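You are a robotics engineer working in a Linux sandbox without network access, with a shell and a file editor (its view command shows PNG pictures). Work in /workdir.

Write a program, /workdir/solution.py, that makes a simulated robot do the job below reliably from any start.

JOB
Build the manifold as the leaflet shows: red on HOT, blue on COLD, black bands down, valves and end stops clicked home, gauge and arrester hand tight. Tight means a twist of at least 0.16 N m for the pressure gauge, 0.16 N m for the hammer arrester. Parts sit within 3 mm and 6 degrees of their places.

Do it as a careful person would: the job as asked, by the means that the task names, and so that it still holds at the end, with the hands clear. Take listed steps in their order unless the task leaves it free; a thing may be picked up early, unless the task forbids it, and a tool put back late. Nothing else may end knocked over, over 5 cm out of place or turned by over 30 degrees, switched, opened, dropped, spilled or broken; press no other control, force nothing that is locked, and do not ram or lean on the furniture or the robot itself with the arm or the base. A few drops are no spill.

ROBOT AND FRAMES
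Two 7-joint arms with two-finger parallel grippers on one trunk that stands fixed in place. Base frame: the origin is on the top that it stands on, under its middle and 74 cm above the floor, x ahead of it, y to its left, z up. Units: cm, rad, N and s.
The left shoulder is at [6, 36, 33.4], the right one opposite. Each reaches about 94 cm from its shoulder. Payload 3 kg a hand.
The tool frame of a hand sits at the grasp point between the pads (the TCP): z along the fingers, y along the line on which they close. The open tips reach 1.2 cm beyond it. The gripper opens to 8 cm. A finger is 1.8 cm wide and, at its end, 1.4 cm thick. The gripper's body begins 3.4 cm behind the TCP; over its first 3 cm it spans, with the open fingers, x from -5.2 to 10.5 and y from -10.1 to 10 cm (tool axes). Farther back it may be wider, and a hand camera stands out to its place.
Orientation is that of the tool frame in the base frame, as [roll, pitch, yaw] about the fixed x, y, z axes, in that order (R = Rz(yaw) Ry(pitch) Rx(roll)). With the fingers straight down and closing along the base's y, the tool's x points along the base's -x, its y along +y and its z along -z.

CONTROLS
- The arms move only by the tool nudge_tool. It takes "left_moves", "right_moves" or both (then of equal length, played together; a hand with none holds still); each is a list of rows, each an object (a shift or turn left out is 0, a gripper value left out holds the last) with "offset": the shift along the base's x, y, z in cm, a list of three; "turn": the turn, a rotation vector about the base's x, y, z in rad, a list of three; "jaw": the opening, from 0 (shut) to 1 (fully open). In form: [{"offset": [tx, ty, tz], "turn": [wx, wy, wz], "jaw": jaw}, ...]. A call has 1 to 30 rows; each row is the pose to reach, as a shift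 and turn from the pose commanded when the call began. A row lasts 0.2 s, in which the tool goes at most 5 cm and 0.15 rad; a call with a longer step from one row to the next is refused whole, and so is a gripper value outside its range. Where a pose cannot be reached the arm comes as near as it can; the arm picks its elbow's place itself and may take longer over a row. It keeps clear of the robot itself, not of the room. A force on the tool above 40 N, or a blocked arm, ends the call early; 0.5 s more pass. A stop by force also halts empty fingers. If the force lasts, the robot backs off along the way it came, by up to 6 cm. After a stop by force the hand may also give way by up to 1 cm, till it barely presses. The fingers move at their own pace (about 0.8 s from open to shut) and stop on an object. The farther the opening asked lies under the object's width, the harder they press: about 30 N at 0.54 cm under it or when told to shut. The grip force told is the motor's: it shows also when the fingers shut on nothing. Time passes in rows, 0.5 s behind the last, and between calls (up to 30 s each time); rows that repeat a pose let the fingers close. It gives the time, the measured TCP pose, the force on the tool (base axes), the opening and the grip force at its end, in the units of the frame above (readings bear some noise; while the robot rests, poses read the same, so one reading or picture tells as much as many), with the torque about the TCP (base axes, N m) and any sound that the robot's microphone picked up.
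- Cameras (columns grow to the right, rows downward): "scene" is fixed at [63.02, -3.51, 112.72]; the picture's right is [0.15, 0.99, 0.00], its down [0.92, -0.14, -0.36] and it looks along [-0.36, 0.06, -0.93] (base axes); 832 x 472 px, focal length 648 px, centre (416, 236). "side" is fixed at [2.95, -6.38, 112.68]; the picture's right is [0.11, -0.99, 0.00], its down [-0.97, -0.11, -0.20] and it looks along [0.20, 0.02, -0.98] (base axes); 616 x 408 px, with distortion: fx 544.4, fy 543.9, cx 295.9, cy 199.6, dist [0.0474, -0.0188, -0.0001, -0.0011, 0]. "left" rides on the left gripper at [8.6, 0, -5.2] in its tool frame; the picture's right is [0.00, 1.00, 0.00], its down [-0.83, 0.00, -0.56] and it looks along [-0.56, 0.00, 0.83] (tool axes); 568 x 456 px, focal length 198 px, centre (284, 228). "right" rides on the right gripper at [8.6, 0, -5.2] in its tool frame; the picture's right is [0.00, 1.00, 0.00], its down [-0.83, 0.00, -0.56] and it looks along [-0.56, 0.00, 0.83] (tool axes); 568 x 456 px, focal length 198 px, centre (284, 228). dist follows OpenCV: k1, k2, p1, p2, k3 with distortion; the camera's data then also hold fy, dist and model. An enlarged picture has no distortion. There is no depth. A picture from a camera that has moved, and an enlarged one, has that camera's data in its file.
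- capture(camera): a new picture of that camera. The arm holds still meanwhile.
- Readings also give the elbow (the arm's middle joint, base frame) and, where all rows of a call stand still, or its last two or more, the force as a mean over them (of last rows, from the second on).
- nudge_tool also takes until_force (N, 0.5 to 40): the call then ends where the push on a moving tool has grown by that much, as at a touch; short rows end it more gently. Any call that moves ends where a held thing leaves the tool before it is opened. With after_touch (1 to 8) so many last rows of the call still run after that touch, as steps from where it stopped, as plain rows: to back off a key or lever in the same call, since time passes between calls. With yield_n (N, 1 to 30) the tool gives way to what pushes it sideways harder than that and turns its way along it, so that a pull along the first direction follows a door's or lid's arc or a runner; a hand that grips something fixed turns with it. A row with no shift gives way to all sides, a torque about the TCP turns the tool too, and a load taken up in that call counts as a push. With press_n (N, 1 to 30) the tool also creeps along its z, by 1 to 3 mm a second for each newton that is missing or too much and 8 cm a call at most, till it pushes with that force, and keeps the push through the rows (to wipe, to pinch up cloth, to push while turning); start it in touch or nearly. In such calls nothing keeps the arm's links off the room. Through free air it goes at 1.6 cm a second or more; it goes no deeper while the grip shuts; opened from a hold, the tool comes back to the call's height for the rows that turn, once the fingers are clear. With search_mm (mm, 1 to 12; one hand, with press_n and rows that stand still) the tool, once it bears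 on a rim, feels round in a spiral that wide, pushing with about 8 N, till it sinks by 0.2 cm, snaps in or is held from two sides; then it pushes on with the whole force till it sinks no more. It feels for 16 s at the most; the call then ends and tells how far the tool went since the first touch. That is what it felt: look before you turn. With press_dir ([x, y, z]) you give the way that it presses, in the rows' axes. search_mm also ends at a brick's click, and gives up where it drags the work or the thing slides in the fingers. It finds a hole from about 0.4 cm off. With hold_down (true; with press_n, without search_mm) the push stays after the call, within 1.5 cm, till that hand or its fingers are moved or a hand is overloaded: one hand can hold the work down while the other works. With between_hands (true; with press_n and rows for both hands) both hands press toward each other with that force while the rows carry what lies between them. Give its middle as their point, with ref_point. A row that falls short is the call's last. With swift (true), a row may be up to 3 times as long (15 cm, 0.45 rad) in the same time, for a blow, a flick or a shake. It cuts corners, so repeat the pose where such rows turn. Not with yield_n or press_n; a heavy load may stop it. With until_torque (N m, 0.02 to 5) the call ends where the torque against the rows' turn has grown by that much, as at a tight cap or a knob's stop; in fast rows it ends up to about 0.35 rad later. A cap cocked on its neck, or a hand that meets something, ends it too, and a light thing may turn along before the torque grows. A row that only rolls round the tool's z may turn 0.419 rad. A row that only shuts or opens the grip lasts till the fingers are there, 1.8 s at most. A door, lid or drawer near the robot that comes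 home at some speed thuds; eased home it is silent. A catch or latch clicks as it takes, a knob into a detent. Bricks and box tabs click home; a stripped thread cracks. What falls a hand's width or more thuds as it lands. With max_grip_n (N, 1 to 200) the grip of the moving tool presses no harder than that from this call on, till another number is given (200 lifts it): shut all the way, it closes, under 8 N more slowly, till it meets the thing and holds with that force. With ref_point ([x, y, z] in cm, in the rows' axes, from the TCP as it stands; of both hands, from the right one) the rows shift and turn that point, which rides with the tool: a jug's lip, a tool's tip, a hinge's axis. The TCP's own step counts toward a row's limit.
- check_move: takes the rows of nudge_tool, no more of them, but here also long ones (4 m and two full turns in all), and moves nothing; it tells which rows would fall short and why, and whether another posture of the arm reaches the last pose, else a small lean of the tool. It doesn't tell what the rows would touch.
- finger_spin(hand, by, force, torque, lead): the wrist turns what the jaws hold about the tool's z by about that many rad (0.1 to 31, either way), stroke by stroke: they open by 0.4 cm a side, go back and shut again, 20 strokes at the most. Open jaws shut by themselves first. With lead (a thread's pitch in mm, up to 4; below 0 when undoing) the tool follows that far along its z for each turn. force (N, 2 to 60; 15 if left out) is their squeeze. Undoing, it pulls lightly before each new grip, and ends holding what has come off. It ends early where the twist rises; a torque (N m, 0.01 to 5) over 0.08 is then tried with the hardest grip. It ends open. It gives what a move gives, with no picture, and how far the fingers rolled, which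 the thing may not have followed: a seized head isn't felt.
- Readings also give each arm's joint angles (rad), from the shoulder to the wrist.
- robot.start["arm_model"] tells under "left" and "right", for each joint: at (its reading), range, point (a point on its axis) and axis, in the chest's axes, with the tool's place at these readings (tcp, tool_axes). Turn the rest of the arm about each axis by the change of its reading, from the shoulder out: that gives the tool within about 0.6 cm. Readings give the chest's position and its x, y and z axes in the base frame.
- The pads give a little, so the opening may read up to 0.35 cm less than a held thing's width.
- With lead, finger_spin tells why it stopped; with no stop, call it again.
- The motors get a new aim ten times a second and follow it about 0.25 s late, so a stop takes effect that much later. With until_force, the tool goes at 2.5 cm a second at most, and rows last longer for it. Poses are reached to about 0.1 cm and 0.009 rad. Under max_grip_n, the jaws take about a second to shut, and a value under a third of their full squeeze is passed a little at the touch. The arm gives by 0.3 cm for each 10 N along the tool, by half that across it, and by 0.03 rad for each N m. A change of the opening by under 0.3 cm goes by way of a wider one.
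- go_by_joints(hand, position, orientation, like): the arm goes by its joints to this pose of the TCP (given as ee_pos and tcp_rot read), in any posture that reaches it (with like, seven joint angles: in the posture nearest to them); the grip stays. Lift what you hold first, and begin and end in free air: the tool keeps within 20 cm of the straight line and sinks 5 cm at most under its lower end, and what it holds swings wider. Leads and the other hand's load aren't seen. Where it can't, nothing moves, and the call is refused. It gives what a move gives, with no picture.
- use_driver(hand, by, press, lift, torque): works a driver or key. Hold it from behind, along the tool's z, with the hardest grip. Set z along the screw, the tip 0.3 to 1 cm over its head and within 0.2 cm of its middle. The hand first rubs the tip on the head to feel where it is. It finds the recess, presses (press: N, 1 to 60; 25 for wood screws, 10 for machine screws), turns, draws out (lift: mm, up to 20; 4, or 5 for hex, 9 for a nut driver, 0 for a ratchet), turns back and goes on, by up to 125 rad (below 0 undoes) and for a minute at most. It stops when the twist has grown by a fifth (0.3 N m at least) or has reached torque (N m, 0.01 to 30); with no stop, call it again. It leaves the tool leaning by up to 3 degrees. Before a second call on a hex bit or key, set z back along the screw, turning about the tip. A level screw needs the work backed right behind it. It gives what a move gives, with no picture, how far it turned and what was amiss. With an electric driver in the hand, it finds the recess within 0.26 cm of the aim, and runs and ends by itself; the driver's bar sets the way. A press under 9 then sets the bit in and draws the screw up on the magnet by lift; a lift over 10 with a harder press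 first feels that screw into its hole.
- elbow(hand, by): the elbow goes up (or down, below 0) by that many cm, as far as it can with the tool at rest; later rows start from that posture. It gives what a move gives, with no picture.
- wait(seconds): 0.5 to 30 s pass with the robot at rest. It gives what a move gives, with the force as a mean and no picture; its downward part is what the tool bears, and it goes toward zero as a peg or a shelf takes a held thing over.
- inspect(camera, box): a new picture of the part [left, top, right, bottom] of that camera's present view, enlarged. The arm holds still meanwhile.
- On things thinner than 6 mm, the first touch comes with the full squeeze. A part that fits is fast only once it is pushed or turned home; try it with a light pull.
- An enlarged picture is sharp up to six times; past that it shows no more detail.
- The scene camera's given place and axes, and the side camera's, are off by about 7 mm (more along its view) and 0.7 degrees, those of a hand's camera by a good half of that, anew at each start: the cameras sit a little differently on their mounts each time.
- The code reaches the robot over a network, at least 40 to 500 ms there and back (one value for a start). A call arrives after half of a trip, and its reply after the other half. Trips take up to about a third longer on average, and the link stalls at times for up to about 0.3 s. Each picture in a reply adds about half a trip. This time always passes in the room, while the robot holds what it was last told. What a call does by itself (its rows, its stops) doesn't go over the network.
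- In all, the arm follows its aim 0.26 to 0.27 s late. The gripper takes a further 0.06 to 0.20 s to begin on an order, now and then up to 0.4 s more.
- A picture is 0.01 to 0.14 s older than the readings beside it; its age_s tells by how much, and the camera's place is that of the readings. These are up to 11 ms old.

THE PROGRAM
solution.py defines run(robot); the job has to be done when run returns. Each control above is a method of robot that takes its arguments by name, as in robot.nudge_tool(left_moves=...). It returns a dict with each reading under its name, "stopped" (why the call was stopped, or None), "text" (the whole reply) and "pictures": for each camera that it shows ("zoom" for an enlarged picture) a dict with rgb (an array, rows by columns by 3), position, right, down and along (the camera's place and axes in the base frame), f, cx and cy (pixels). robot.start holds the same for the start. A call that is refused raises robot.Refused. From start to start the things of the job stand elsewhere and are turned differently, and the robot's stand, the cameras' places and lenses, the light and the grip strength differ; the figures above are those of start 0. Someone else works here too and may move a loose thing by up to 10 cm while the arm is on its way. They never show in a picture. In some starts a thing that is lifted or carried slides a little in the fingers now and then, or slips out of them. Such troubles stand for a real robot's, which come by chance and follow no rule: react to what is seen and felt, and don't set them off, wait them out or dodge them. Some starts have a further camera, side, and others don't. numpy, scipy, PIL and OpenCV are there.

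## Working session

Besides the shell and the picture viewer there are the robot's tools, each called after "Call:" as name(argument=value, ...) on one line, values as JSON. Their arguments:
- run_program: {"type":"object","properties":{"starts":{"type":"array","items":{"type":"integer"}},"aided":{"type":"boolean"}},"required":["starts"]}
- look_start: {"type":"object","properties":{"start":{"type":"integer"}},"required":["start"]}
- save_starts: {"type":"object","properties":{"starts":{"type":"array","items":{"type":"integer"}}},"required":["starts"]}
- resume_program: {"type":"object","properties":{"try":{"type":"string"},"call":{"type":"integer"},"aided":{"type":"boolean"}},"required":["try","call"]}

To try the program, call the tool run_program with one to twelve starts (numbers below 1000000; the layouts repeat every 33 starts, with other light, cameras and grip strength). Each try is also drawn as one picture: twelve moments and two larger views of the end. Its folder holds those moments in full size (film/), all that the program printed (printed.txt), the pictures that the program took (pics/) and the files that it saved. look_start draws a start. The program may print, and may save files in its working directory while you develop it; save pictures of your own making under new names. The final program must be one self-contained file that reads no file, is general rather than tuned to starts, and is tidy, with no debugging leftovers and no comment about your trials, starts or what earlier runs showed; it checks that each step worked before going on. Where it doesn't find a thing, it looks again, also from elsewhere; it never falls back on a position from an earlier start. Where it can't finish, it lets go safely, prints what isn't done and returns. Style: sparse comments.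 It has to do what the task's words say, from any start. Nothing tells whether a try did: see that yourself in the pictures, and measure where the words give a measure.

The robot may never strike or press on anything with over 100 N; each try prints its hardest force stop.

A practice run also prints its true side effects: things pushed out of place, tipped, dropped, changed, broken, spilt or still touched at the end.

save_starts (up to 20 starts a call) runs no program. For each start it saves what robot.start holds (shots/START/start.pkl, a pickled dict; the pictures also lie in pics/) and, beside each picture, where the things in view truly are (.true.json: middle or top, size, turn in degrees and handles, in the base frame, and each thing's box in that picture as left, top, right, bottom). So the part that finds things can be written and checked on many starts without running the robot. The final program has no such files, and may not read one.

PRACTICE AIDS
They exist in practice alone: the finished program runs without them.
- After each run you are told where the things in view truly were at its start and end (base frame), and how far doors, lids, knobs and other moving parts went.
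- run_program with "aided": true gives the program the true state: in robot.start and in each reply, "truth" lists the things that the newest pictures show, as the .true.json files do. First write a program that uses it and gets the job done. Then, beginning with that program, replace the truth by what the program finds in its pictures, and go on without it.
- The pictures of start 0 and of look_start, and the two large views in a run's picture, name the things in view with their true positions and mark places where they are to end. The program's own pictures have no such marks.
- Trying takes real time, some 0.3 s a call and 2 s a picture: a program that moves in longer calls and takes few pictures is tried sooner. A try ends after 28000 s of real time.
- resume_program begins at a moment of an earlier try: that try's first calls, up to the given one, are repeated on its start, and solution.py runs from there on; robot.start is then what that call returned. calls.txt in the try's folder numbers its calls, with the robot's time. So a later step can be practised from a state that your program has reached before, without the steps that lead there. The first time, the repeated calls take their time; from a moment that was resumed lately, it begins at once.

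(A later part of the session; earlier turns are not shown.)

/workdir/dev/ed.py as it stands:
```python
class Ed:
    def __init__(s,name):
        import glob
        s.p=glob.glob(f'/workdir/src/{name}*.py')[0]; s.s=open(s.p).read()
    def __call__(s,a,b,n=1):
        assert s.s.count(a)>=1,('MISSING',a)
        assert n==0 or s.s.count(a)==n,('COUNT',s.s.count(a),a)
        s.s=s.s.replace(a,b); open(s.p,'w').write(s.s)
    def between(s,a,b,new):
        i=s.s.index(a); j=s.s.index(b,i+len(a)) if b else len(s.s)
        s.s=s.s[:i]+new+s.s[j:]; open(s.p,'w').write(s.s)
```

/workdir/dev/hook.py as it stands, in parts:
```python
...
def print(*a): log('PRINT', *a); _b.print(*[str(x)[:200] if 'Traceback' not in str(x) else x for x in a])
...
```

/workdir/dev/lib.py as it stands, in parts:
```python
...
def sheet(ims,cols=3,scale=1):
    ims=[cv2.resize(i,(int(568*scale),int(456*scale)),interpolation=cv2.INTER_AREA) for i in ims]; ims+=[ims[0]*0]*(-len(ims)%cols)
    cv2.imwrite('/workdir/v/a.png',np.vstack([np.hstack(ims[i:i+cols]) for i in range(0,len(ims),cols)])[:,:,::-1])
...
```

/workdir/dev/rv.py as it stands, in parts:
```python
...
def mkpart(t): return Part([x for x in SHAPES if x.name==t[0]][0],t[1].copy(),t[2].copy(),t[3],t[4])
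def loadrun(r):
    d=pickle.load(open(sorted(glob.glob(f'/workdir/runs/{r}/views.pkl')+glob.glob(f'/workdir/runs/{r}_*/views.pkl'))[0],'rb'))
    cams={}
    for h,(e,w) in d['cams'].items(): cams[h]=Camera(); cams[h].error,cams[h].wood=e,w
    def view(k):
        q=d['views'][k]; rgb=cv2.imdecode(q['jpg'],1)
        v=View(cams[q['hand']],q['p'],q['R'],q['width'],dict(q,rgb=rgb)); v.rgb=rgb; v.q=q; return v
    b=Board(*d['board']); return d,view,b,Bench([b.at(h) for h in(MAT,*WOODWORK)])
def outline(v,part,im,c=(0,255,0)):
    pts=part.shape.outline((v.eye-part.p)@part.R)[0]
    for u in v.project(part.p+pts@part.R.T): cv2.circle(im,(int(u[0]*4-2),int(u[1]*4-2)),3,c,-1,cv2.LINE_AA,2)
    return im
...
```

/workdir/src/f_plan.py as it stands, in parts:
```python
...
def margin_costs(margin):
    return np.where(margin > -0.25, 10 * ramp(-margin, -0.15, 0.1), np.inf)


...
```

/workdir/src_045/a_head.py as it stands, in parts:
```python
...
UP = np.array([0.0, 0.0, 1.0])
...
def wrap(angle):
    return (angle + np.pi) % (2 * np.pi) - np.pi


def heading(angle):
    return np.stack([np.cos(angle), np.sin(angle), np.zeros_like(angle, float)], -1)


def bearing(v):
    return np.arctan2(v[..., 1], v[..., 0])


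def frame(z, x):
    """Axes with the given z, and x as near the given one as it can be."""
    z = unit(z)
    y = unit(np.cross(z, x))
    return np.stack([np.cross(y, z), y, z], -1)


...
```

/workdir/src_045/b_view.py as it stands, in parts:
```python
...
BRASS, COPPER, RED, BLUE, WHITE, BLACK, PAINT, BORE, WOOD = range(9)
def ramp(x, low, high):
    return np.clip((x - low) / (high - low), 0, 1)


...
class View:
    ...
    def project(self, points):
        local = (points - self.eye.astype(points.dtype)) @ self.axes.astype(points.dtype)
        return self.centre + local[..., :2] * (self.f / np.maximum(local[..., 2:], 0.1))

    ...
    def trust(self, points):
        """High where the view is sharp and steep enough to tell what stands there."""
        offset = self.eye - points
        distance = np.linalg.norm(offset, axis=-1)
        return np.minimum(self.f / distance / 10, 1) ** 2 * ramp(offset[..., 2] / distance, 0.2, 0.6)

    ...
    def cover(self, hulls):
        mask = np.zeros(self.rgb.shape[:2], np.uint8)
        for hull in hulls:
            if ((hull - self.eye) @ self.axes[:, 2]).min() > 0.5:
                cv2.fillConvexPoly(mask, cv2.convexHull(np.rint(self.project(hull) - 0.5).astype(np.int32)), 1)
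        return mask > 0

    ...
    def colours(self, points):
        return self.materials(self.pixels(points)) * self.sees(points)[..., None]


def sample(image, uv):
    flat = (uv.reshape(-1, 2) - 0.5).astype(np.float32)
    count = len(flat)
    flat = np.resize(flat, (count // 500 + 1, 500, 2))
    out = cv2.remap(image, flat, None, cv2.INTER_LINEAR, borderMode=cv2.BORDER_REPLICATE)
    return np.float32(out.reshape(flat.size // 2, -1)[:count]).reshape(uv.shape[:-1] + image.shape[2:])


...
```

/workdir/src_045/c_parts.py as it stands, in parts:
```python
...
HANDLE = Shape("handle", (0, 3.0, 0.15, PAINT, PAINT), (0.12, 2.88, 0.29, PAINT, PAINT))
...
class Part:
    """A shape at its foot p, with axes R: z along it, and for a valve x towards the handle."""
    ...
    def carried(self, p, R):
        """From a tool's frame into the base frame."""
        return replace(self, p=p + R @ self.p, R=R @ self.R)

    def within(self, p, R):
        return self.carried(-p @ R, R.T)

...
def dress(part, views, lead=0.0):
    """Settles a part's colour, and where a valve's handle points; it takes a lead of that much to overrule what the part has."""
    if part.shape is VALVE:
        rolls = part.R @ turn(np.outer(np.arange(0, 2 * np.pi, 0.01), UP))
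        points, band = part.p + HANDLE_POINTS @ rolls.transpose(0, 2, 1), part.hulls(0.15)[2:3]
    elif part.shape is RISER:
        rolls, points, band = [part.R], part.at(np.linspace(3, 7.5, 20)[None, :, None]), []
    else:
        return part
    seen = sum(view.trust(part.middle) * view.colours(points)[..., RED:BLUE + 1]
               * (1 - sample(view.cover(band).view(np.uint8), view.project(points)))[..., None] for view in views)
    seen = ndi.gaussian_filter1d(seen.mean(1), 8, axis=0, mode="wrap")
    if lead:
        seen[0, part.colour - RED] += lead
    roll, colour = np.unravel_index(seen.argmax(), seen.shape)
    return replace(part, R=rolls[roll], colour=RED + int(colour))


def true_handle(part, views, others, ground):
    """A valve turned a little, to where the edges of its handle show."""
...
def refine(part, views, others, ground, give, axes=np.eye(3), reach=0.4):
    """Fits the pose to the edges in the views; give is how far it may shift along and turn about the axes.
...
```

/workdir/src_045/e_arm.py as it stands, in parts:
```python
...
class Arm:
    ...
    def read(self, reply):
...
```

```bash
cd /workdir; cat > /tmp/e.py <<'EOF'
exec(open('/workdir/dev/ed.py').read())
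e=Ed('c_')
e('''    seen = sum(view.trust(part.middle) * view.colours(points)[..., RED:BLUE + 1]
               * (1 - sample(view.cover(band).view(np.uint8), view.project(points)))[..., None] for view in views)
    seen = ndi.gaussian_filter1d(seen.mean(1), 8, axis=0, mode="wrap")
    if lead:
        seen[0, part.colour - RED] += lead
    roll, colour = np.unravel_index(seen.argmax(), seen.shape)
    return replace(part, R=rolls[roll], colour=RED + int(colour))
''','''
    def shown(left_out):
        seen = sum(view.trust(part.middle) * view.colours(points)[..., RED:BLUE + 1]
                   * (1 - sample(view.cover(left_out).view(np.uint8), view.project(points)))[..., None] for view in views)
        return ndi.gaussian_filter1d(seen.mean(1), 8, axis=0, mode="wrap")

    rough = shown(band)
    if lead and rough[0, part.colour - RED] + lead > rough.max():
        return part
    roll, colour = np.unravel_index(rough.argmax(), rough.shape)
    near = np.abs(wrap(0.01 * (np.arange(len(rolls)) - roll))) < 0.8
    return replace(part, R=rolls[np.argmax(shown([])[:, colour] * near)], colour=RED + int(colour))
''')
e=Ed('f_')
e('return np.where(margin > -0.25, 10 * ramp(-margin, -0.15, 0.1), np.inf)','return np.where(margin > -0.25, 15 * ramp(-margin, -0.15, 0.1), np.inf)')
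EOF
python3 /tmp/e.py; cat dev/t_23b.py; timeout 300 python3 dev/t_23b.py 8; cat dev/t_dress.py | head -30
```

```text
exec(open('/workdir/dev/dry.py').read())
j=setup('045_start23'); seat=j.seats[-1]; a=j.arms[1]
p=min((p for p in j.loose if p.shape is STOP),key=lambda p:np.hypot(p.p[0]-6,p.p[1]+36)); print(p.p)
gs=list(islice(grasps(a,p,j.bench([p]),j.seatings(seat)[a],False),400))
for g in gs[:int(sys.argv[1])]:
    back=np.arange(0,2.5,.3); P=g.p-back[:,None]*g.R[:,2]; pts=hand_points(g.opening); h=p.within(g.p,g.R)
    W=pts@g.R.T+g.p-[6,-35.38,0]; k=(np.hypot(W[:,0],W[:,1])-np.interp(W[:,2],*FOOT)).argmin()
    print('%.1f'%g.cost,yl(g.R),g.p.round(1),'y%.1f c%.2f'%(h.p[1],pad_contact(GRIPS[STOP],h.p,h.R[:,2])),a.margin(pts,P,np.tile(g.R,(len(P),1,1))).round(2),pts[k].round(1),W[k,2].round(1))
[ 16.771 -35.826   0.   ]
23.7 (0.39, 0.88) [ 18.7 -37.8   2.3] y2.5 c0.49 [0.16 0.35 0.54 0.58 0.67 0.65 0.62 0.84 1.05] [10.8  1.6 -3.4] 12.8
23.9 (-0.48, 0.88) [ 18.8 -34.1   2.3] y-2.5 c0.49 [0.2  0.38 0.56 0.55 0.63 0.62 0.59 0.8  1.02] [10.8 -1.6 -3.4] 12.8
25.6 (-0.48, 0.88) [ 18.7 -34.    2.5] y-2.5 c0.49 [0.12 0.3  0.39 0.31 0.45 0.26 0.47 0.69 0.9 ] [10.8 -1.6 -3.4] 12.9
27.3 (0.39, 0.88) [ 18.6 -37.8   2.5] y2.5 c0.49 [0.09 0.27 0.42 0.34 0.49 0.29 0.51 0.72 0.94] [10.8  1.6 -3.4] 12.9
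28.6 (0.39, 0.92) [ 18.1 -37.4   2.6] y2.0 c0.77 [-0.15  0.01 -0.2   0.03 -0.2  -0.02  0.2   0.42  0.65] [ 0.9  5.2 -0.1] 3.4
28.7 (-0.48, 0.92) [ 18.2 -34.3   2.6] y-2.0 c0.77 [-0.18 -0.03 -0.23 -0.01 -0.23 -0.06  0.16  0.39  0.61] [ 0.9 -5.2 -0.1] 3.4
28.8 (0.52, 0.84) [ 18.5 -37.1   2. ] y2.0 c0.98 [-0.24 -0.09  0.07  0.23  0.39  0.24  0.44  0.2   0.4 ] [10.8  1.6 -3.4] 12.3
29.1 (0.39, 0.88) [ 18.2 -37.9   2.4] y2.5 c1.01 [-0.19 -0.01  0.17 -0.    0.2   0.06  0.15  0.37  0.58] [10.8  1.6 -3.4] 12.9
exec(open('/workdir/dev/rv.py').read())
def dress2(part, views, others=()):
    rolls = part.R @ turn(np.outer(np.arange(0, 2 * np.pi, 0.01), UP))
    points = part.p + HANDLE_POINTS @ rolls.transpose(0, 2, 1)
    seen=0
    for view in views:
        mask=view.cover([part.hulls(0.15)[2], *others]).view(np.uint8)
        seen=seen+view.trust(part.middle)*view.colours(points)[..., RED:BLUE + 1]*(1-sample(mask,view.project(points)))[...,None]
    seen = ndi.gaussian_filter1d(seen.mean(1), 8, axis=0, mode="wrap")/sum(v.trust(part.middle) for v in views)
    roll, colour = np.unravel_index(seen.argmax(), seen.shape)
    return wrap(roll*.01), RED+colour, seen.max(), seen[0,part.colour-RED]
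for r in sorted(glob.glob('/workdir/runs/041_*')+glob.glob('/workdir/runs/037_*')):
    n=os.path.basename(r); d,view,b,ground=loadrun(n); out=[]
    for k,q in enumerate(d['views']):
        for note in q['notes']:
            if note[0]=='confirm' and note[1][0]=='valve':
                p=mkpart(note[1]); v=view(k)
                o=dress(p,[v]); a0=wrap(np.arctan2(o.R[:,0]@p.R[:,1],o.R[:,0]@p.R[:,0]))
                a,c,m,m0=dress2(p,[v])
                if abs(a)>.2 or abs(a0)>.2 or c!=p.colour: out.append('v%d old%.1f new%.1f %s %.2f/%.2f'%(k,a0,a,c==p.colour,m,m0))
    print(n,'; '.join(out),flush=True)
```

```bash
cd /workdir; cat dev/hook.py; grep -n "HOT 2\|2 on HOT" runs/045_start5/log.txt | head -40
```

```text
# ---- dev hooks
import time as _t, pickle as _pk, traceback as _tb
np.set_printoptions(precision=2, suppress=True, linewidth=200)
_S = dict(clock=0, t0=_t.time(), views=[], job=None, n=0)
def _f(v): return ','.join('%.2f' % x for x in np.ravel(v))
def _yl(R): return 'y%.2f l%.2f' % (wrap(bearing(R[:, 1]) - np.pi / 2), np.arcsin(R[2, 0]))
import builtins as _b
def log(*a):
    with open('log.txt', 'a') as f: _b.print('[%d %.0f]' % (_S['n'], _S['clock']), *a, file=f)
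def print(*a): log('PRINT', *a); _b.print(*[str(x)[:200] if 'Traceback' not in str(x) else x for x in a])
def _wrap(cls, name, before=None, after=None):
    f = getattr(cls, name)
    def g(self, *a, **k):
        if before: before(self, *a, **k)
        r = f(self, *a, **k)
        if after: after(self, r, *a, **k)
        return r
    setattr(cls, name, g)
def _read(self, r, reply):
    _S['clock'] = reply['clock']
    if self.stopped and 'as was asked' not in self.stopped and 'force on the tool changed' not in self.stopped: log('  stopped:', self.stopped[:150])
    if reply.get('heard') and reply['heard'] != 'snap': log('  heard', reply['heard'])
    for k in reply:
        if 'short' in k or 'reach' in k: log('  ', k[:20], str(reply[k])[:160], _f(self.joints), _f(self.p), _yl(self.R), 'roll %.2f' % self.posture(self.p, self.R)[1])
_wrap(Arm, 'read', after=_read)
_wrap(Arm, 'follow', after=lambda s, r, legs, opening=None: (abs(s.joints[2]) > .8 or abs(s.joints[4]) > 1.5 ) and log('  joints', s.name, _f(s.joints), _f(s.p), _yl(s.R), 'roll %.2f' % s.posture(s.p, s.R)[1]))
_wrap(Arm, 'can_follow', after=lambda s, r, poses: r or log('  cannot follow', s.name, _f(poses[-1][0]), _yl(poses[-1][1]), 'roll %.2f' % s.posture(*poses[-1])[1], _S['why'], _f(s.joints)))
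def _look(self, v, point=None, half=None):
    _S['views'].append(dict(hand=self.name, p=v.p, R=v.R, width=self.width, jpg=cv2.imencode('.jpg', v.rgb, [1, 97])[1], f=v.f, cx=v.centre[0], cy=v.centre[1], n=_S['n'], point=point, half=half, notes=[]))
    v.k = len(_S['views']) - 1
_wrap(Arm, 'look', after=_look)
def _pp(p): return (p.shape.name, p.p, p.R, p.colour, p.match)
def _d(p): return '%s%s(%s%s m%.2f)' % ({None: '', RED: 'r', BLUE: 'b'}[p.colour], p.shape.name[:3], _f(p.p), '' if p.R[2, 2] > .9995 else ' ax ' + _f(p.R[:, 2]), p.match)
def _search(self, r, views, centre, radius):
    log('search', _f(centre), radius, 'views', views[0].k if views else None, len(views), [sum(p.shape is s for p in self.loose) for s in SHAPES],
        *[_d(p) for p in self.loose if np.linalg.norm((p.middle - centre)[:2]) < radius and (radius < 30 or p.match < .55 or not p.upright)], 'missing', [s.name for s in self.missing()])
_wrap(Job, 'search', after=_search)
_wrap(Job, 'find_jig', after=lambda s, r: log('board', _f(s.board.p), '%.4f' % s.board.yaw, *[_f(a.camera.error * [1, 1, 1, 100, 100, 100]) for a in s.arms]))
_wrap(Job, 'take_hold', before=lambda s, g: log('GRASP', g.arm.name, _d(g.part), _yl(g.R), 'cost %.1f open %.1f' % (g.cost, g.opening)),
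      after=lambda s, r, g: log('  held', _d(s.arm.held), 'w', s.arm.width))
def _confirm(self, r, part, views):
    _S['views'][views[-1].k]['notes'].append(('confirm', _pp(r)))
    if _S.get('v', 1) > 1 or r.match < .6 or np.linalg.norm(r.middle - part.middle) > .2: log('  confirm v%d' % views[-1].k, _f(r.middle - part.middle), 'm%.2f' % r.match)
_wrap(Job, 'confirm', after=_confirm)
def _ch(self, r):
    a = self.arm; _S['views'][-1]['notes'].append(('hold', _pp(a.held.carried(a.p, a.R)), _pp(_S['h'].carried(a.p, a.R))))
    log('  hold v%d' % (len(_S['views']) - 1), r, 'd', _f(a.held.p - _S['h'].p), _f(np.degrees(rotvec(a.held.R @ _S['h'].R.T))), 'm%.2f' % a.held.match, _yl(a.R))
_wrap(Job, 'check_hold', before=lambda s: _S.update(h=s.arm.held), after=_ch)
def _foot(s, seat): return _f(s.arm.held.carried(s.arm.p, s.arm.R).p - seat.goal.p)
_wrap(Job, 'insert', after=lambda s, r, seat, *a: log('  insert', seat.name, r, _foot(s, seat)))
_wrap(Arm, 'lower', after=lambda s, r, *a: r or log('  touch', _f(s.load.p if s.held else s.p), 'F', _f(s.force - s.zero)))
_wrap(Arm, 'is_caught', before=lambda s, *a: _S.update(z=_f(s.load.p) + ' F ' + _f(s.force - s.zero)), after=lambda s, r, *a: log('  caught', r, _S['z'], _f(_S['F'][-2])))
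_wrap(Arm, 'unload', before=lambda s: _S.update(u=_f(s.force - s.zero)))
_S['F'] = []
_wrap(Job, 'set_down', before=lambda s, seat: log('set_down'), after=lambda s, r, seat: log('  put', _d(s.loose[-1]), _yl(s.arm.R)))
_wrap(Job, 'press_home', after=lambda s, r, seat: (r and 'snap' in s.arm.heard) or log('  press_home', r, _S['u'], _foot(s, seat)))
_wrap(Job, 'tighten', after=lambda s, r: log('  tight', r, _f(s.arm.p), _f(_S['M'][-12:])))
_S['M'] = []
_wrap(Arm, 'move', before=lambda s, *a, **k: 'search_mm' in k and log('  SEARCH', _f(s.load.p), _f(s.force)), after=lambda s, r, *a, **k: (_S['M'].append(s.moment[2]), _S['F'].append(s.force - s.zero)))
def _insp(self, r, seats):
    for s in seats:
        if s.part: _S['views'][-1]['notes'].append(('seat', _pp(s.part)))
        log('inspect v%d' % (len(_S['views']) - 1), s.name, s.fast, s.part and ('d ' + _f(s.part.middle - s.goal.middle) + ' r ' + _f(np.degrees(rotvec(s.part.R @ s.goal.R.T))) + ' m%.2f' % s.part.match),
            *['| T %s y%d t%d' % (_f(np.array(t['centre']) - s.goal.middle - .5 * s.goal.R[:, 0] * (s.goal.shape is VALVE)), t['yaw'], t['tilt']) for t in _S.get('truth', []) if 'centre' in t and np.linalg.norm(t['centre'] - s.goal.middle) < 1.5])
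_wrap(Job, 'inspect', after=_insp)
_wrap(Job, 'track', before=lambda s, *a: _S.update(g=s.seats[2].goal), after=lambda s, r, *a: np.linalg.norm(s.seats[2].goal.p - _S['g'].p) > .04 and log('  track', _f(s.seats[2].goal.p - _S['g'].p), '%.4f' % (bearing(-s.seats[2].goal.R[:, 0]) - s.board.yaw)))
_wrap(Arm, 'unwind', before=lambda s: log('  unwind', s.name, _f(s.joints)), after=lambda s, r: log('   ->', _f(s.joints)))
_wrap(Job, 'bring_out', before=lambda s, seat: _S.setdefault('first', [_pp(p) for p in s.loose]))
_wrap(Job, '__init__', after=lambda s, r, robot: _S.update(job=s))
class _Count:
    def __init__(s, r): s.r = r; s.start = r.start; s.Refused = r.Refused
    def __getattr__(s, k):
        def g(**kw):
            _S['n'] += 1
            o = getattr(s.r, k)(**kw)
            if o.get('truth'): _S['truth'] = o['truth']
            if k == 'check_move': _S['why'] = [str(v)[:110] for k, v in o.items() if 'short' in k]
            return o
        return g
_run = run
def run(robot):
    try: _run(_Count(robot))
    except Exception: print(_tb.format_exc())
    j = _S['job']
    _pk.dump(dict(views=_S['views'], cams={a.name: (a.camera.error, a.camera.wood) for a in j.arms}, board=j.board and (j.board.p, j.board.yaw), fixed=j.fixed, loose=[_pp(p) for p in j.loose], first=_S.get('first')), open('views.pkl', 'wb'))
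    log('end')
58:[388 793]   insert valve 2 on HOT True -0.02,0.02,-0.07
65:[448 869] inspect v53 valve 2 on HOT True d -0.01,0.00,0.07 r -0.25,-0.18,8.98 m0.77 | T -0.07,-0.13,0.13 y-80 t0
72:[483 913] inspect v60 valve 2 on HOT True d -0.01,-0.02,0.11 r 0.00,1.09,8.21 m0.82 | T -0.01,-0.15,0.13 y-81 t0
78:[518 953] inspect v68 valve 2 on HOT True d 0.00,-0.01,0.09 r -0.30,0.59,4.00 m0.84 | T -0.02,-0.05,0.13 y-85 t0
110:[743 1244]   insert riser 2 on HOT True -0.04,-0.00,0.08
118:[796 1308] inspect v95 riser 2 on HOT True d -0.01,0.16,-0.01 r -0.28,-0.13,0.00 m0.87 | T -0.06,0.12,0.15 y-67 t0
152:[1033 1623]   insert end stop 2 on HOT True -0.04,0.13,-0.17
170:[1199 1839] inspect v133 end stop 2 on HOT True d 0.02,0.03,-0.04 r -0.70,-0.65,0.00 m0.78 | T 0.04,0.02,0.10 y-118 t0
179:[1230 1877] inspect v138 end stop 2 on HOT True d -0.06,0.06,0.10 r 0.01,0.03,0.00 m0.72 | T -0.06,0.02,0.10 y-118 t0
```

```bash
cd /workdir; sed -n 52,82p runs/045_start5/log.txt; sed -n 449,505p runs/045_start5/calls.txt | cut -c1-200; cat dev/rv.py
```

```text
[321 704]   hold v42 True d -0.02,-0.00,0.10 -0.35,0.08,0.64 m0.89 y-1.12 l0.45
[344 735]   insert valve 1 on HOT True -0.01,0.05,-0.03
[347 738] GRASP left rval(30.61,26.66,0.90 m0.73) y-1.05 l0.45 cost 1.8 open 3.7
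[357 754]   held rval(-2.45,-0.00,5.06 ax 0.43,-0.00,-0.90 m0.97) w 2.38
[366 763]   hold v46 True d -0.07,-0.00,0.27 0.01,0.31,0.00 m0.96 y3.13 l0.45
[372 772]   touch 37.32,-1.34,9.47 F -0.25,-0.01,0.27
[388 793]   insert valve 2 on HOT True -0.02,0.02,-0.07
[391 796] GRASP left rval(24.03,39.00,0.90 m0.88) y-0.35 l0.75 cost 4.6 open 3.7
[402 816]   held rval(-3.81,-0.00,4.14 ax 0.69,-0.00,-0.73 m0.89) w 2.32
[410 824]   hold v50 True d -0.21,-0.00,0.17 -0.50,-0.24,0.49 m0.88 y-0.31 l0.76
[415 832]   touch 37.43,-8.26,9.25 F -1.41,-0.02,1.78
[434 856]   insert valve 3 on HOT True 0.07,-0.02,0.05
[448 869] inspect v53 valve 1 on HOT True d -0.00,-0.01,-0.01 r -0.13,-0.19,-0.75 m0.77 | T -0.11,-0.03,0.03 y-89 t0
[448 869] inspect v53 valve 2 on HOT True d -0.01,0.00,0.07 r -0.25,-0.18,8.98 m0.77 | T -0.07,-0.13,0.13 y-80 t0
[448 869] inspect v53 valve 3 on HOT True d 0.01,0.01,-0.09 r 0.08,0.24,-1.41 m0.80 | T -0.02,0.07,0.03 y-91 t1
[449 869] GRASP left rval(37.36,-1.28,7.75 m0.77) y-1.50 l-0.00 cost 0.2 open 3.7
[461 888]   held rval(0.02,-0.00,5.54 ax 0.00,0.00,-1.00 m0.93) w 2.37
[466 892]   press_home True -3.00,1.14,3.36 -0.03,0.01,0.08
[483 913]   track -0.07,-0.01,0.00 0.0058
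[483 913] inspect v60 valve 1 on HOT True d 0.02,-0.00,0.01 r -0.10,0.13,0.95 m0.83 | T -0.06,-0.05,0.03 y-89 t0
[483 913] inspect v60 valve 2 on HOT True d -0.01,-0.02,0.11 r 0.00,1.09,8.21 m0.82 | T -0.01,-0.15,0.13 y-81 t0
[483 913] inspect v60 valve 3 on HOT True d 0.03,0.03,-0.04 r 0.23,0.61,-2.06 m0.77 | T 0.04,0.05,0.03 y-91 t1
[484 913] GRASP left rval(37.25,-1.27,7.79 m0.82) y-1.51 l-0.00 cost 0.2 open 3.7
[495 930]   held rval(0.01,-0.00,5.57 ax 0.00,-0.00,-1.00 m0.92) w 2.35
[503 937]   press_home True 2.31,0.02,0.17 0.02,0.06,0.08
[518 953] inspect v68 valve 1 on HOT True d 0.02,0.00,0.01 r -0.02,0.52,0.37 m0.83 | T -0.07,-0.05,0.03 y-89 t0
[518 953] inspect v68 valve 2 on HOT True d 0.00,-0.01,0.09 r -0.30,0.59,4.00 m0.84 | T -0.02,-0.05,0.13 y-85 t0
[518 953] inspect v68 valve 3 on HOT True d 0.03,0.01,-0.03 r -0.01,0.81,-3.09 m0.80 | T 0.03,0.05,0.03 y-91 t0
[520 957] GRASP left bval(31.52,31.93,0.90 m0.80) y-0.09 l0.45 cost 1.9 open 3.7
[530 971]   stopped: stopped in row 3 (left hand): the held thing left the tool; the commanded pose is now the measured one
[531 972]   held bval(-2.48,-0.00,5.10 ax 0.43,0.00,-0.90 m0.88) w 2.38
449 871.6 s check_move
450 871.8 s check_move
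451 873.6 s nudge_tool
452 875.5 s nudge_tool
453 876.7 s nudge_tool
454 877.0 s inspect
455 878.1 s nudge_tool
456 881.5 s nudge_tool
457 883.4 s nudge_tool
458 884.6 s nudge_tool
459 884.7 s inspect
460 886.3 s nudge_tool
461 887.7 s nudge_tool
462 888.9 s nudge_tool
463 889.0 s inspect
464 890.3 s nudge_tool
465 890.4 s inspect
466 891.7 s nudge_tool
467 893.4 s nudge_tool
468 894.8 s nudge_tool
469 894.9 s check_move
470 897.2 s nudge_tool
471 899.5 s nudge_tool
472 901.3 s nudge_tool
473 901.4 s inspect
474 901.6 s check_move
475 903.6 s nudge_tool
476 905.6 s nudge_tool
477 906.9 s nudge_tool
478 906.9 s inspect
479 907.1 s check_move
480 909.6 s nudge_tool
481 912.0 s nudge_tool
482 913.2 s nudge_tool
483 913.3 s inspect
484 914.5 s check_move
485 914.7 s check_move
486 916.8 s nudge_tool
487 918.8 s nudge_tool
488 920.1 s nudge_tool
489 920.2 s inspect
490 921.3 s nudge_tool
491 924.8 s nudge_tool
492 926.8 s nudge_tool
493 926.9 s inspect
494 928.5 s nudge_tool
495 930.0 s nudge_tool
496 931.4 s nudge_tool
497 931.5 s inspect
498 932.8 s nudge_tool
499 932.9 s inspect
500 934.2 s nudge_tool
501 934.3 s inspect
502 935.6 s nudge_tool
503 936.8 s nudge_tool
504 938.3 s nudge_tool
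505 939.7 s nudge_tool
exec(open('/workdir/dev/lib.py').read())
def mkpart(t): return Part([x for x in SHAPES if x.name==t[0]][0],t[1].copy(),t[2].copy(),t[3],t[4])
def loadrun(r):
    d=pickle.load(open(sorted(glob.glob(f'/workdir/runs/{r}/views.pkl')+glob.glob(f'/workdir/runs/{r}_*/views.pkl'))[0],'rb'))
    cams={}
    for h,(e,w) in d['cams'].items(): cams[h]=Camera(); cams[h].error,cams[h].wood=e,w
    def view(k):
        q=d['views'][k]; rgb=cv2.imdecode(q['jpg'],1)
        v=View(cams[q['hand']],q['p'],q['R'],q['width'],dict(q,rgb=rgb)); v.rgb=rgb; v.q=q; return v
    b=Board(*d['board']); return d,view,b,Bench([b.at(h) for h in(MAT,*WOODWORK)])
def outline(v,part,im,c=(0,255,0)):
    pts=part.shape.outline((v.eye-part.p)@part.R)[0]
    for u in v.project(part.p+pts@part.R.T): cv2.circle(im,(int(u[0]*4-2),int(u[1]*4-2)),3,c,-1,cv2.LINE_AA,2)
    return im
if __name__=='__main__' and sys.argv[0].endswith('rv.py'):
    d,view,b,ground=loadrun(sys.argv[1]); ims=[]
    for k in sys.argv[4:]:
        v=view(int(k)); im=v.rgb.copy()
        for n in v.q['notes']: outline(v,mkpart(n[1]),im)
        cv2.putText(im,k,(5,25),0,.8,(255,255,0),2); ims.append(im)
    sheet(ims,int(sys.argv[2]),float(sys.argv[3]))
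```

```bash
cd /workdir; cat src/e_arm.py
```

```text
# ---------------------------------------------------------------- the arms


FOOT = [2.6, 3.3, 4.3, 6, 9, 11, 14], [8.27, 10.18, 10.25, 9.88, 9.82, 8.37, 8.29]
TRUNK = [radius * heading(np.arange(16) * np.pi / 8) + [-1.5, 0, height] for radius, height in ((3, 120), (7, 12))]
STANDOFF, BERTHS, SLIDE = 8.0, (17, 22, 27), 2.2
WRIST = np.array([[r * np.cos(a), y, r * np.sin(a)] for y, r in zip(range(-12, 13, 3), [4, 5] + [5.6] * 5 + [5, 4]) for a in np.arange(12) * np.pi / 6])


class Setback(Exception):
    """Something went wrong that a new look at that place and a new try may mend."""

    def __init__(self, what, place=None):
        super().__init__(what)
        self.place = place


class Stuck(Exception):
    """The job cannot be finished."""


class Arm:
    def __init__(self, robot, name):
        self.robot, self.name, self.camera = robot, name, Camera()
        self.shoulder = np.add(robot.start["chest position"], robot.start["arm_model"][name]["point"][1])
        self.side, self.neighbour = np.sign(self.shoulder[1]), self.shoulder * [1, -1, 1]
        self.rest = self.shoulder + [39, 14 * self.side, 11]
        self.held, self.heard, self.zero, self.bumps = None, "", np.zeros(3), []
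        self.read(robot.start)

    def read(self, reply):
        self.p = np.array(reply[f"{self.name}_ee_pos"], float)
        self.R = Rot.from_euler("xyz", reply[f"{self.name}_tcp_rot"]).as_matrix()
        self.force = np.array(reply.get(f"{self.name}_mean force", reply[f"{self.name}_contact_force"]), float)
        self.moment = np.array(reply[f"{self.name}_moment"], float)
        self.width, self.stopped = reply[f"{self.name}_width"], str(reply.get("stopped") or "")
        self.joints = np.array(reply[f"{self.name}_joint angles"])
        self.heard += str(reply.get("heard", ""))

    def rows(self, poses):
        rows, last = [], np.zeros(3)
        for p, R in poses:
            short = rotvec(R @ self.R.T)
            last = min(short, short - 2 * np.pi * unit(short), key=lambda way: np.linalg.norm(way - last))
            rows.append({"offset": (p - self.p).tolist(), "turn": last.tolist()})
        return rows

    def move(self, p=None, R=None, pace=4.0, rest=0, opening=None, **options):
        """One straight leg, reckoned from the measured pose; tells whether it ran to its end."""
        p, R = self.p if p is None else p, self.R if R is None else R
        shift, roll = p - self.p, rotvec(R @ self.R.T)
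        count = int(max(np.linalg.norm(shift) / pace, np.linalg.norm(roll) / 0.14)) + 1
        if count + rest > 30:
            return (self.move(self.p + shift / 2, turn(roll / 2) @ self.R, pace, 0, opening, **options)
                    and self.move(p, R, pace, rest, opening, **options))
        shares = np.minimum(np.arange(1, count + rest + 1) / count, 1)
        rows = self.rows((self.p + share * shift, turn(share * roll) @ self.R) for share in shares)
        if opening is not None:
            rows = [dict(row, jaw=float(np.clip(opening / 8, 0, 1))) for row in rows]
        self.read(self.robot.nudge_tool(**{f"{self.name}_moves": rows}, **options))
        if self.held and (self.width < GRIPS[self.held.shape].width - 0.6 or "left the tool" in self.stopped):
            lost, self.held = self.load, None
            raise Setback(f"the {lost.shape.name} slipped out of the fingers", lost.middle)
        return not self.stopped

    def home_in(self, p, R, tolerance=0.04):
        for _ in range(6):
            there = np.linalg.norm(self.p - p) < tolerance and np.linalg.norm(rotvec(R @ self.R.T)) < tolerance / 5
            if there or np.linalg.norm(self.force) > 6:
                break
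            self.move(p, R, pace=1.0, rest=2)

    def lower(self, p, R, above, below):
        """Goes down with care, squares up that far above the pose and goes on to below it; tells whether it met nothing."""
        self.zero = self.force
        if self.move(p + UP * above, R, pace=0.5, until_force=3):
            self.home_in(p + UP * above, R)
            self.zero = self.force
            self.move(p - UP * below, R, pace=0.15, rest=2, until_force=3)
        return not self.stopped

    def press(self, force, p=None, R=None, rest=4, **options):
        self.move(p, R, rest=rest, press_n=force, press_dir=[0, 0, -1], **options)

    def unload(self):
        for _ in range(8):
            push = self.force - self.zero
            if np.linalg.norm(push) < 1.2:
                break
            self.move(self.p + np.clip(push * [0.015, 0.015, 0.025], -0.4, 0.4), rest=2)

    def is_caught(self, travel=0.34):
        """Whether the held part withstands a light pull within that much travel."""
        self.unload()
        rise = 0.0
        while rise < travel - 0.01 and (self.zero - self.force)[2] < 5:
            self.move(self.p + UP * 0.17, rest=2)
            rise += 0.17
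        pull = (self.zero - self.force)[2]
        self.move(self.p - UP * rise, rest=2)
        return pull >= 5

    def jaws(self, opening):
        self.move(opening=opening, rest=2)

    @property
    def load(self):
        """The held part, in the base frame."""
        return self.held.carried(self.p, self.R)

    @property
    def contortion(self):
        return max(abs(self.joints[2]), abs(self.joints[4]) / 2)

    def unwind(self):
        """Back to the elbow-up posture, with the tool where it is."""
        like = [-self.side * bearing(self.p - self.shoulder), 0, 0, 2.1, 0, 1.1, 0]
        try:
            self.read(self.robot.go_by_joints(hand=self.name, position=self.p.tolist(), orientation=Rot.from_matrix(self.R).as_euler("xyz").tolist(), like=like))
        except self.robot.Refused as refusal:
            print(f"The {self.name} arm keeps its posture: {refusal}")

    def can_follow(self, poses):
        return f"{self.name} hand would fall short" not in self.robot.check_move(**{f"{self.name}_moves": self.rows(poses)})

    def look(self, point=None, half=None):
        """A picture from the hand; with a point, enlarged to that far around it."""
        eye, axes = self.camera.place(self.p, self.R)
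        if point is None:
            picture = self.robot.capture(camera=self.name)["pictures"][self.name]
        else:
            whole = self.robot.start["pictures"][self.name]
            size, local = np.array(whole["rgb"].shape[1::-1]), (point - eye) @ axes
            span = size / size[1] * np.clip(1.15 * half * whole["f"] / local[2], size[1] / 12, size[1] / 2 - 1)
            centre = np.clip(size / 2 + whole["f"] * local[:2] / local[2], span, size - span)
            corners = np.r_[centre - span, centre + span].astype(int).tolist()
            picture = self.robot.inspect(camera=self.name, box=corners)["pictures"]["zoom"]
        return View(self.camera, self.p, self.R, self.width, picture)

    def wrist(self, p, R):
        """Where the wrist joint lies, and the way from it to the hand's axis."""
        along = R[..., 2]
        out = unit((p - 20.7 * along - self.shoulder) * [1, 1, 0])
        out = unit(out - (out * along).sum(-1, keepdims=True) * along)
        return p - 20.7 * along - 8.8 * out, out

    def posture(self, p, R):
        """The wrist's distance from the shoulder, the hand's roll from the middle of its range, and the arm's bearing."""
        centre, out = self.wrist(p, R)
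        roll = np.arctan2(-(out * R[..., 1]).sum(-1), -(out * R[..., 0]).sum(-1))
        return np.linalg.norm(centre - self.shoulder, axis=-1), wrap(roll + self.side * np.pi / 4), bearing(centre - self.shoulder)

    def wrist_room(self, bench, p, R):
        centre, out = self.wrist(p, R)
        return bench.room(WRIST, centre, frame(R[:, :, 2], out), wide=True)

    def margin(self, points, p, R):
        """For each tool pose, how far points that ride with the tool stay from the zones kept free round the arms' feet."""
        offset = p - np.where(p[:, 1:2] * self.side > 0, self.shoulder, self.neighbour) * [1, 0.983, 0]
        margins, near = np.full(len(p), 9.0), np.linalg.norm(offset[:, :2], axis=1) < 28
        x, y, z = np.moveaxis(ride(points, offset[near], R[near]), -1, 0)
        margins[near] = (np.hypot(x, y) - np.interp(z, *FOOT)).min(1)
        return margins

    def strain(self, p, R):
        """Zero in an easy posture, infinite out of reach."""
        distance, roll, towards = self.posture(p, R)
        centre, out = self.wrist(p, R)
        dip = (np.arccos(np.minimum((distance ** 2 + 475) / (78.6 * distance), 1)) + 0.21
               - np.arcsin((centre[..., 2] - self.shoulder[2]) / distance))
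        bend = np.cos(dip) * (heading(towards) * out).sum(-1) - np.sin(dip) * out[..., 2]
        nearest = np.minimum(distance, np.linalg.norm(centre - STANDOFF * R[..., 2] - self.shoulder, axis=-1) + 0.5)
        apart = np.minimum(*(np.linalg.norm((p - back * R[..., 2] - self.neighbour)[..., :2], axis=-1) for back in (20.7, 20.7 + STANDOFF)))
        limits = [(np.abs(roll), 2.1, 2.7), (-nearest, -25.5, -22), (distance, 62, 71), (-self.side * p[..., 1], 0, 24), (-bend, 0.1, 0.5),
                  (-apart, -29, -21.5)]
        return 0.1 * np.abs(roll) + sum(np.where(value < most, 2 * ramp(value, easy, most), np.inf) for value, easy, most in limits)

    def outside(self, p, R, radius, start=None):
        """The point, pushed away from the arm's own foot till it is that far off and the elbow does not shut on the way there."""
        steps = p + np.outer(np.arange(0, 30, 0.5), unit((p - self.shoulder) * [1, 1, 0]))
        shares = np.linspace(0.25, 1, 4)[:, None]
        passed = steps[None] if start is None else start + shares[..., None] * (steps - start)
        easy = (self.posture(passed, R)[0] > 21.5 + 0.8 * shares).all(0)
        return steps[np.argmax(easy & (np.linalg.norm((steps - self.shoulder)[:, :2], axis=1) >= radius))]

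    def routes(self, p, R, bench):
        """Legs up, across as low as is safe, and down, ever farther round the arm's own foot; the wrist rolls the way that it can."""
        ends = (self.p, self.R), (p, R)
        (_, roll0, bearing0), (_, roll1, bearing1) = (self.posture(*end) for end in ends)
        yaw, expected = bearing(self.R[:, 1]) - np.pi / 2, roll1 - roll0 + wrap(bearing1 - bearing0)
        half_turn = (expected + wrap(bearing(R[:, 1]) - bearing(self.R[:, 1]) - expected)) / 2
        halfway = tool(yaw + half_turn, np.arcsin((self.R[2, 0] + R[2, 0]) / 2))
        points = np.concatenate([hand_points(self.width), *self.held.hulls()]) if self.held else hand_points(0.0, 4.0, 8.0)

        def rooms(passed, wide=False):
            return bench.room(points, *passed, wide), self.wrist_room(bench, *passed)

        def clear_above(low, high):
            return all(room.min() > min(room[0], 0) - 0.05 for room in rooms(along([low, high])))

        def clear_across(passed):
            load = bench.room(np.concatenate(self.held.hulls()), *passed, wide=True).min() if self.held else np.inf
            return min(np.min(rooms(passed, True)), load - SLIDE) > 1.5 and self.margin(points, *passed).min() > 0.3 and not self.bumped(*passed)

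        for berth in BERTHS:
            for height in np.arange(8.0, 44.0, 2.0):
                up, over = ((self.outside(np.r_[q[:2], max(q[2], height)], Q, berth, q), Q) for q, Q in ends)
                nearest = min(np.linalg.norm((q - self.shoulder)[:2]) for q, _ in (up, over))
                middle = self.outside((up[0] + over[0]) / 2, halfway, min(nearest + 8, 30))
                legs = [up, (middle, halfway), over]
                if clear_across(along(legs)) and clear_above(ends[0], up) and clear_above(ends[1], over):
                    break
            if abs(half_turn) < 0.7 and np.linalg.norm(middle - (up[0] + over[0]) / 2) < 1:
                del legs[1]
            lands = clear_above(ends[1], over) and not self.bumped(*along([over, ends[1]]))
            if lands and (berth == BERTHS[0] or clear_above(ends[0], up)):
                yield berth, legs + [(p, R)]
            if nearest > BERTHS[-1]:
                return

    def bumped(self, p, R):
        """Whether any of these poses is like one at which the arm has met something."""
        return any(((np.linalg.norm(p - q, axis=1) < 2) & (np.linalg.norm(R - Q, axis=(1, 2)) < 0.4)).any() for q, Q in self.bumps)

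    def follow(self, legs, opening=None):
        for p, R in legs:
            last = p is legs[-1][0]
            if last or np.linalg.norm(p - self.p) > 0.6 or np.linalg.norm(rotvec(R @ self.R.T)) > 0.03:
                if not self.move(p, R, rest=2 * last, opening=opening if last else None):
                    self.bumps.append((self.p, self.R))
                    raise Setback(f"the {self.name} arm was stopped on its way: {self.stopped}", self.p)
        if np.linalg.norm(p - self.p) > 1.0 or np.linalg.norm(rotvec(R @ self.R.T)) > 0.08:
            raise Setback(f"the {self.name} arm fell short")


def along(poses):
    """Places and axes on the straight legs between the poses."""
    passed = [(a + t * (b - a), turn(t * rotvec(B @ A.T)) @ A) for (a, A), (b, B) in zip(poses, poses[1:]) for t in np.linspace(0, 1, 20)]
    return [np.array(column) for column in zip(*passed)]


@cache
def hand_skin():
    """Points over the gripper with its fingers shut, and the side on which each moves as they open."""
    rows = []
    for k, corners in enumerate(hand_boxes(0.0)):
        low, high = corners.min(0), corners.max(0)
        step = 0.7 if k < 4 else 1.5 if k < 8 else 2.5
        grid = np.array(every(*(np.linspace(a, b, int((b - a) / step) + 2) for a, b in zip(low, high)))).T
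        grid = grid[(np.isclose(grid, low) | np.isclose(grid, high)).any(1)]
        rows.append(np.c_[grid, np.full(len(grid), np.sign(high[1] + low[1]) * (k < 4))])
    return np.concatenate(rows)


def hand_points(*widths):
    skin = hand_skin()
    return np.concatenate([skin[skin[:, 3] == 0, :3]] + [(skin[:, :3] + np.outer(skin[:, 3], [0, w / 2, 0]))[skin[:, 3] != 0] for w in widths])


def ride(points, p, R):
    return np.float32(points) @ np.float32(R).transpose(0, 2, 1) + np.float32(p)[:, None]


class Bench:
    """How high things stand over each place of the table."""
    LOW, CELL, SIZE = np.array([-20, -76]), 0.25, (480, 608)

    def __init__(self, hulls):
        self.bare = np.zeros(self.SIZE, np.float32)
        for hull in sorted(hulls, key=lambda hull: hull[:, 2].max()):
            corners = np.rint(((hull[:, :2] - self.LOW) / self.CELL - 0.5) * 8)[:, ::-1]
            cv2.fillConvexPoly(self.bare, cv2.convexHull(corners.astype(np.int32)), float(hull[:, 2].max()), shift=3)
        self.tight, self.wide = self.grown(0.3), self.grown(1.3)

    def grown(self, margin):
        return cv2.dilate(self.bare, np.uint8(ring(0, margin + 0.06, self.CELL) > 0))

    def height(self, image, points):
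        cells = ((points[..., :2] - np.float32(self.LOW)) / self.CELL).astype(int)
        return image[cells[..., 0].clip(0, image.shape[0] - 1), cells[..., 1].clip(0, image.shape[1] - 1)]

    def room(self, points, p, R, wide=False):
        """For each tool pose, the least gap under points that ride with the tool."""
        world = ride(points, p, R)
        return (world[..., 2] - self.height(self.wide if wide else self.tight, world)).min(1)
```

```bash
cd /workdir; cat > dev/t_ss.py <<'EOF'
exec(open('/workdir/dev/rv.py').read())
d,view,b,ground=loadrun(sys.argv[1]); ks=list(map(int,sys.argv[2:]))
ims=[]
for k in ks:
    v=view(k)
    for n in v.q['notes']:
        if n[0]=='confirm': base=mkpart(n[1])
    part=base; out=[]
    for off in (-0.1,0,0.1):
        part=replace(base,R=frame(UP,heading(b.yaw+np.pi+off)))
        guess = Part(HANDLE, np.array([2.2, -1.5, 3.1]), frame([0, 1, 0], UP)).carried(part.p, part.R)
        h=refine(guess,[v],[],ground,(0.15, 0.3, 0.03, 0.01, 0.01, 0.15), part.R, 0.3).within(part.p, part.R)
        t=true_handle(part,[v],[],ground)
        out.append('m%.2f b%.1f a%.1f -> %.1f'%(h.match,np.degrees(off+bearing(h.middle)),np.degrees(off+bearing(h.R[:,2])-np.pi/2),np.degrees(wrap(bearing(t.R[:,0])-b.yaw-np.pi))))
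    print(k,v.q['n'],'tool yaw %.1f'%np.degrees(bearing(v.R[:,1])),out)
    im=v.rgb.copy(); outline(v,t,im); cv2.putText(im,str(k),(5,25),0,.8,(255,255,0),2); ims.append(im)
sheet(ims,3,0.8)
EOF
python3 dev/t_ss.py 045_start5 54 55 56 57 61 62 63 64 65
```

```text
54 454 tool yaw 4.5 ['m0.70 b-2.3 a6.2 -> 9.3', 'm0.95 b9.7 a8.1 -> 10.3', 'm0.95 b10.5 a8.6 -> 10.6']
55 459 tool yaw 5.2 ['m0.55 b-4.0 a0.8 -> 6.6', 'm0.87 b7.9 a4.4 -> 8.3', 'm0.78 b8.4 a7.0 -> 8.4']
56 463 tool yaw -0.6 ['m0.48 b-4.3 a1.0 -> -5.7', 'm0.81 b7.5 a4.9 -> 7.0', 'm0.80 b8.0 a7.7 -> 8.0']
57 465 tool yaw -6.0 ['m0.41 b-4.7 a0.7 -> -5.7', 'm0.82 b7.5 a4.9 -> 7.0', 'm0.00 b5.7 a5.7 -> 5.7']
61 489 tool yaw 3.7 ['m0.70 b-2.9 a4.9 -> 9.2', 'm0.98 b9.7 a7.5 -> 10.3', 'm0.95 b10.1 a7.9 -> 10.5']
62 493 tool yaw 4.8 ['m0.57 b-4.7 a0.3 -> 6.0', 'm0.87 b7.7 a2.6 -> 7.6', 'm0.87 b8.2 a4.5 -> 7.7']
63 497 tool yaw -0.9 ['m0.77 b4.3 a-0.0 -> 5.0', 'm0.73 b4.9 a2.7 -> 5.2', 'm0.00 b5.7 a5.7 -> 5.7']
64 499 tool yaw -5.7 ['m0.79 b2.9 a0.4 -> 2.4', 'm0.00 b-0.0 a0.0 -> 0.0', 'm0.00 b5.7 a5.7 -> 5.7']
65 501 tool yaw -9.8 ['m0.78 b1.7 a-1.6 -> 1.0', 'm0.00 b-0.0 a0.0 -> 0.0', 'm0.00 b5.7 a5.7 -> 5.7']
```

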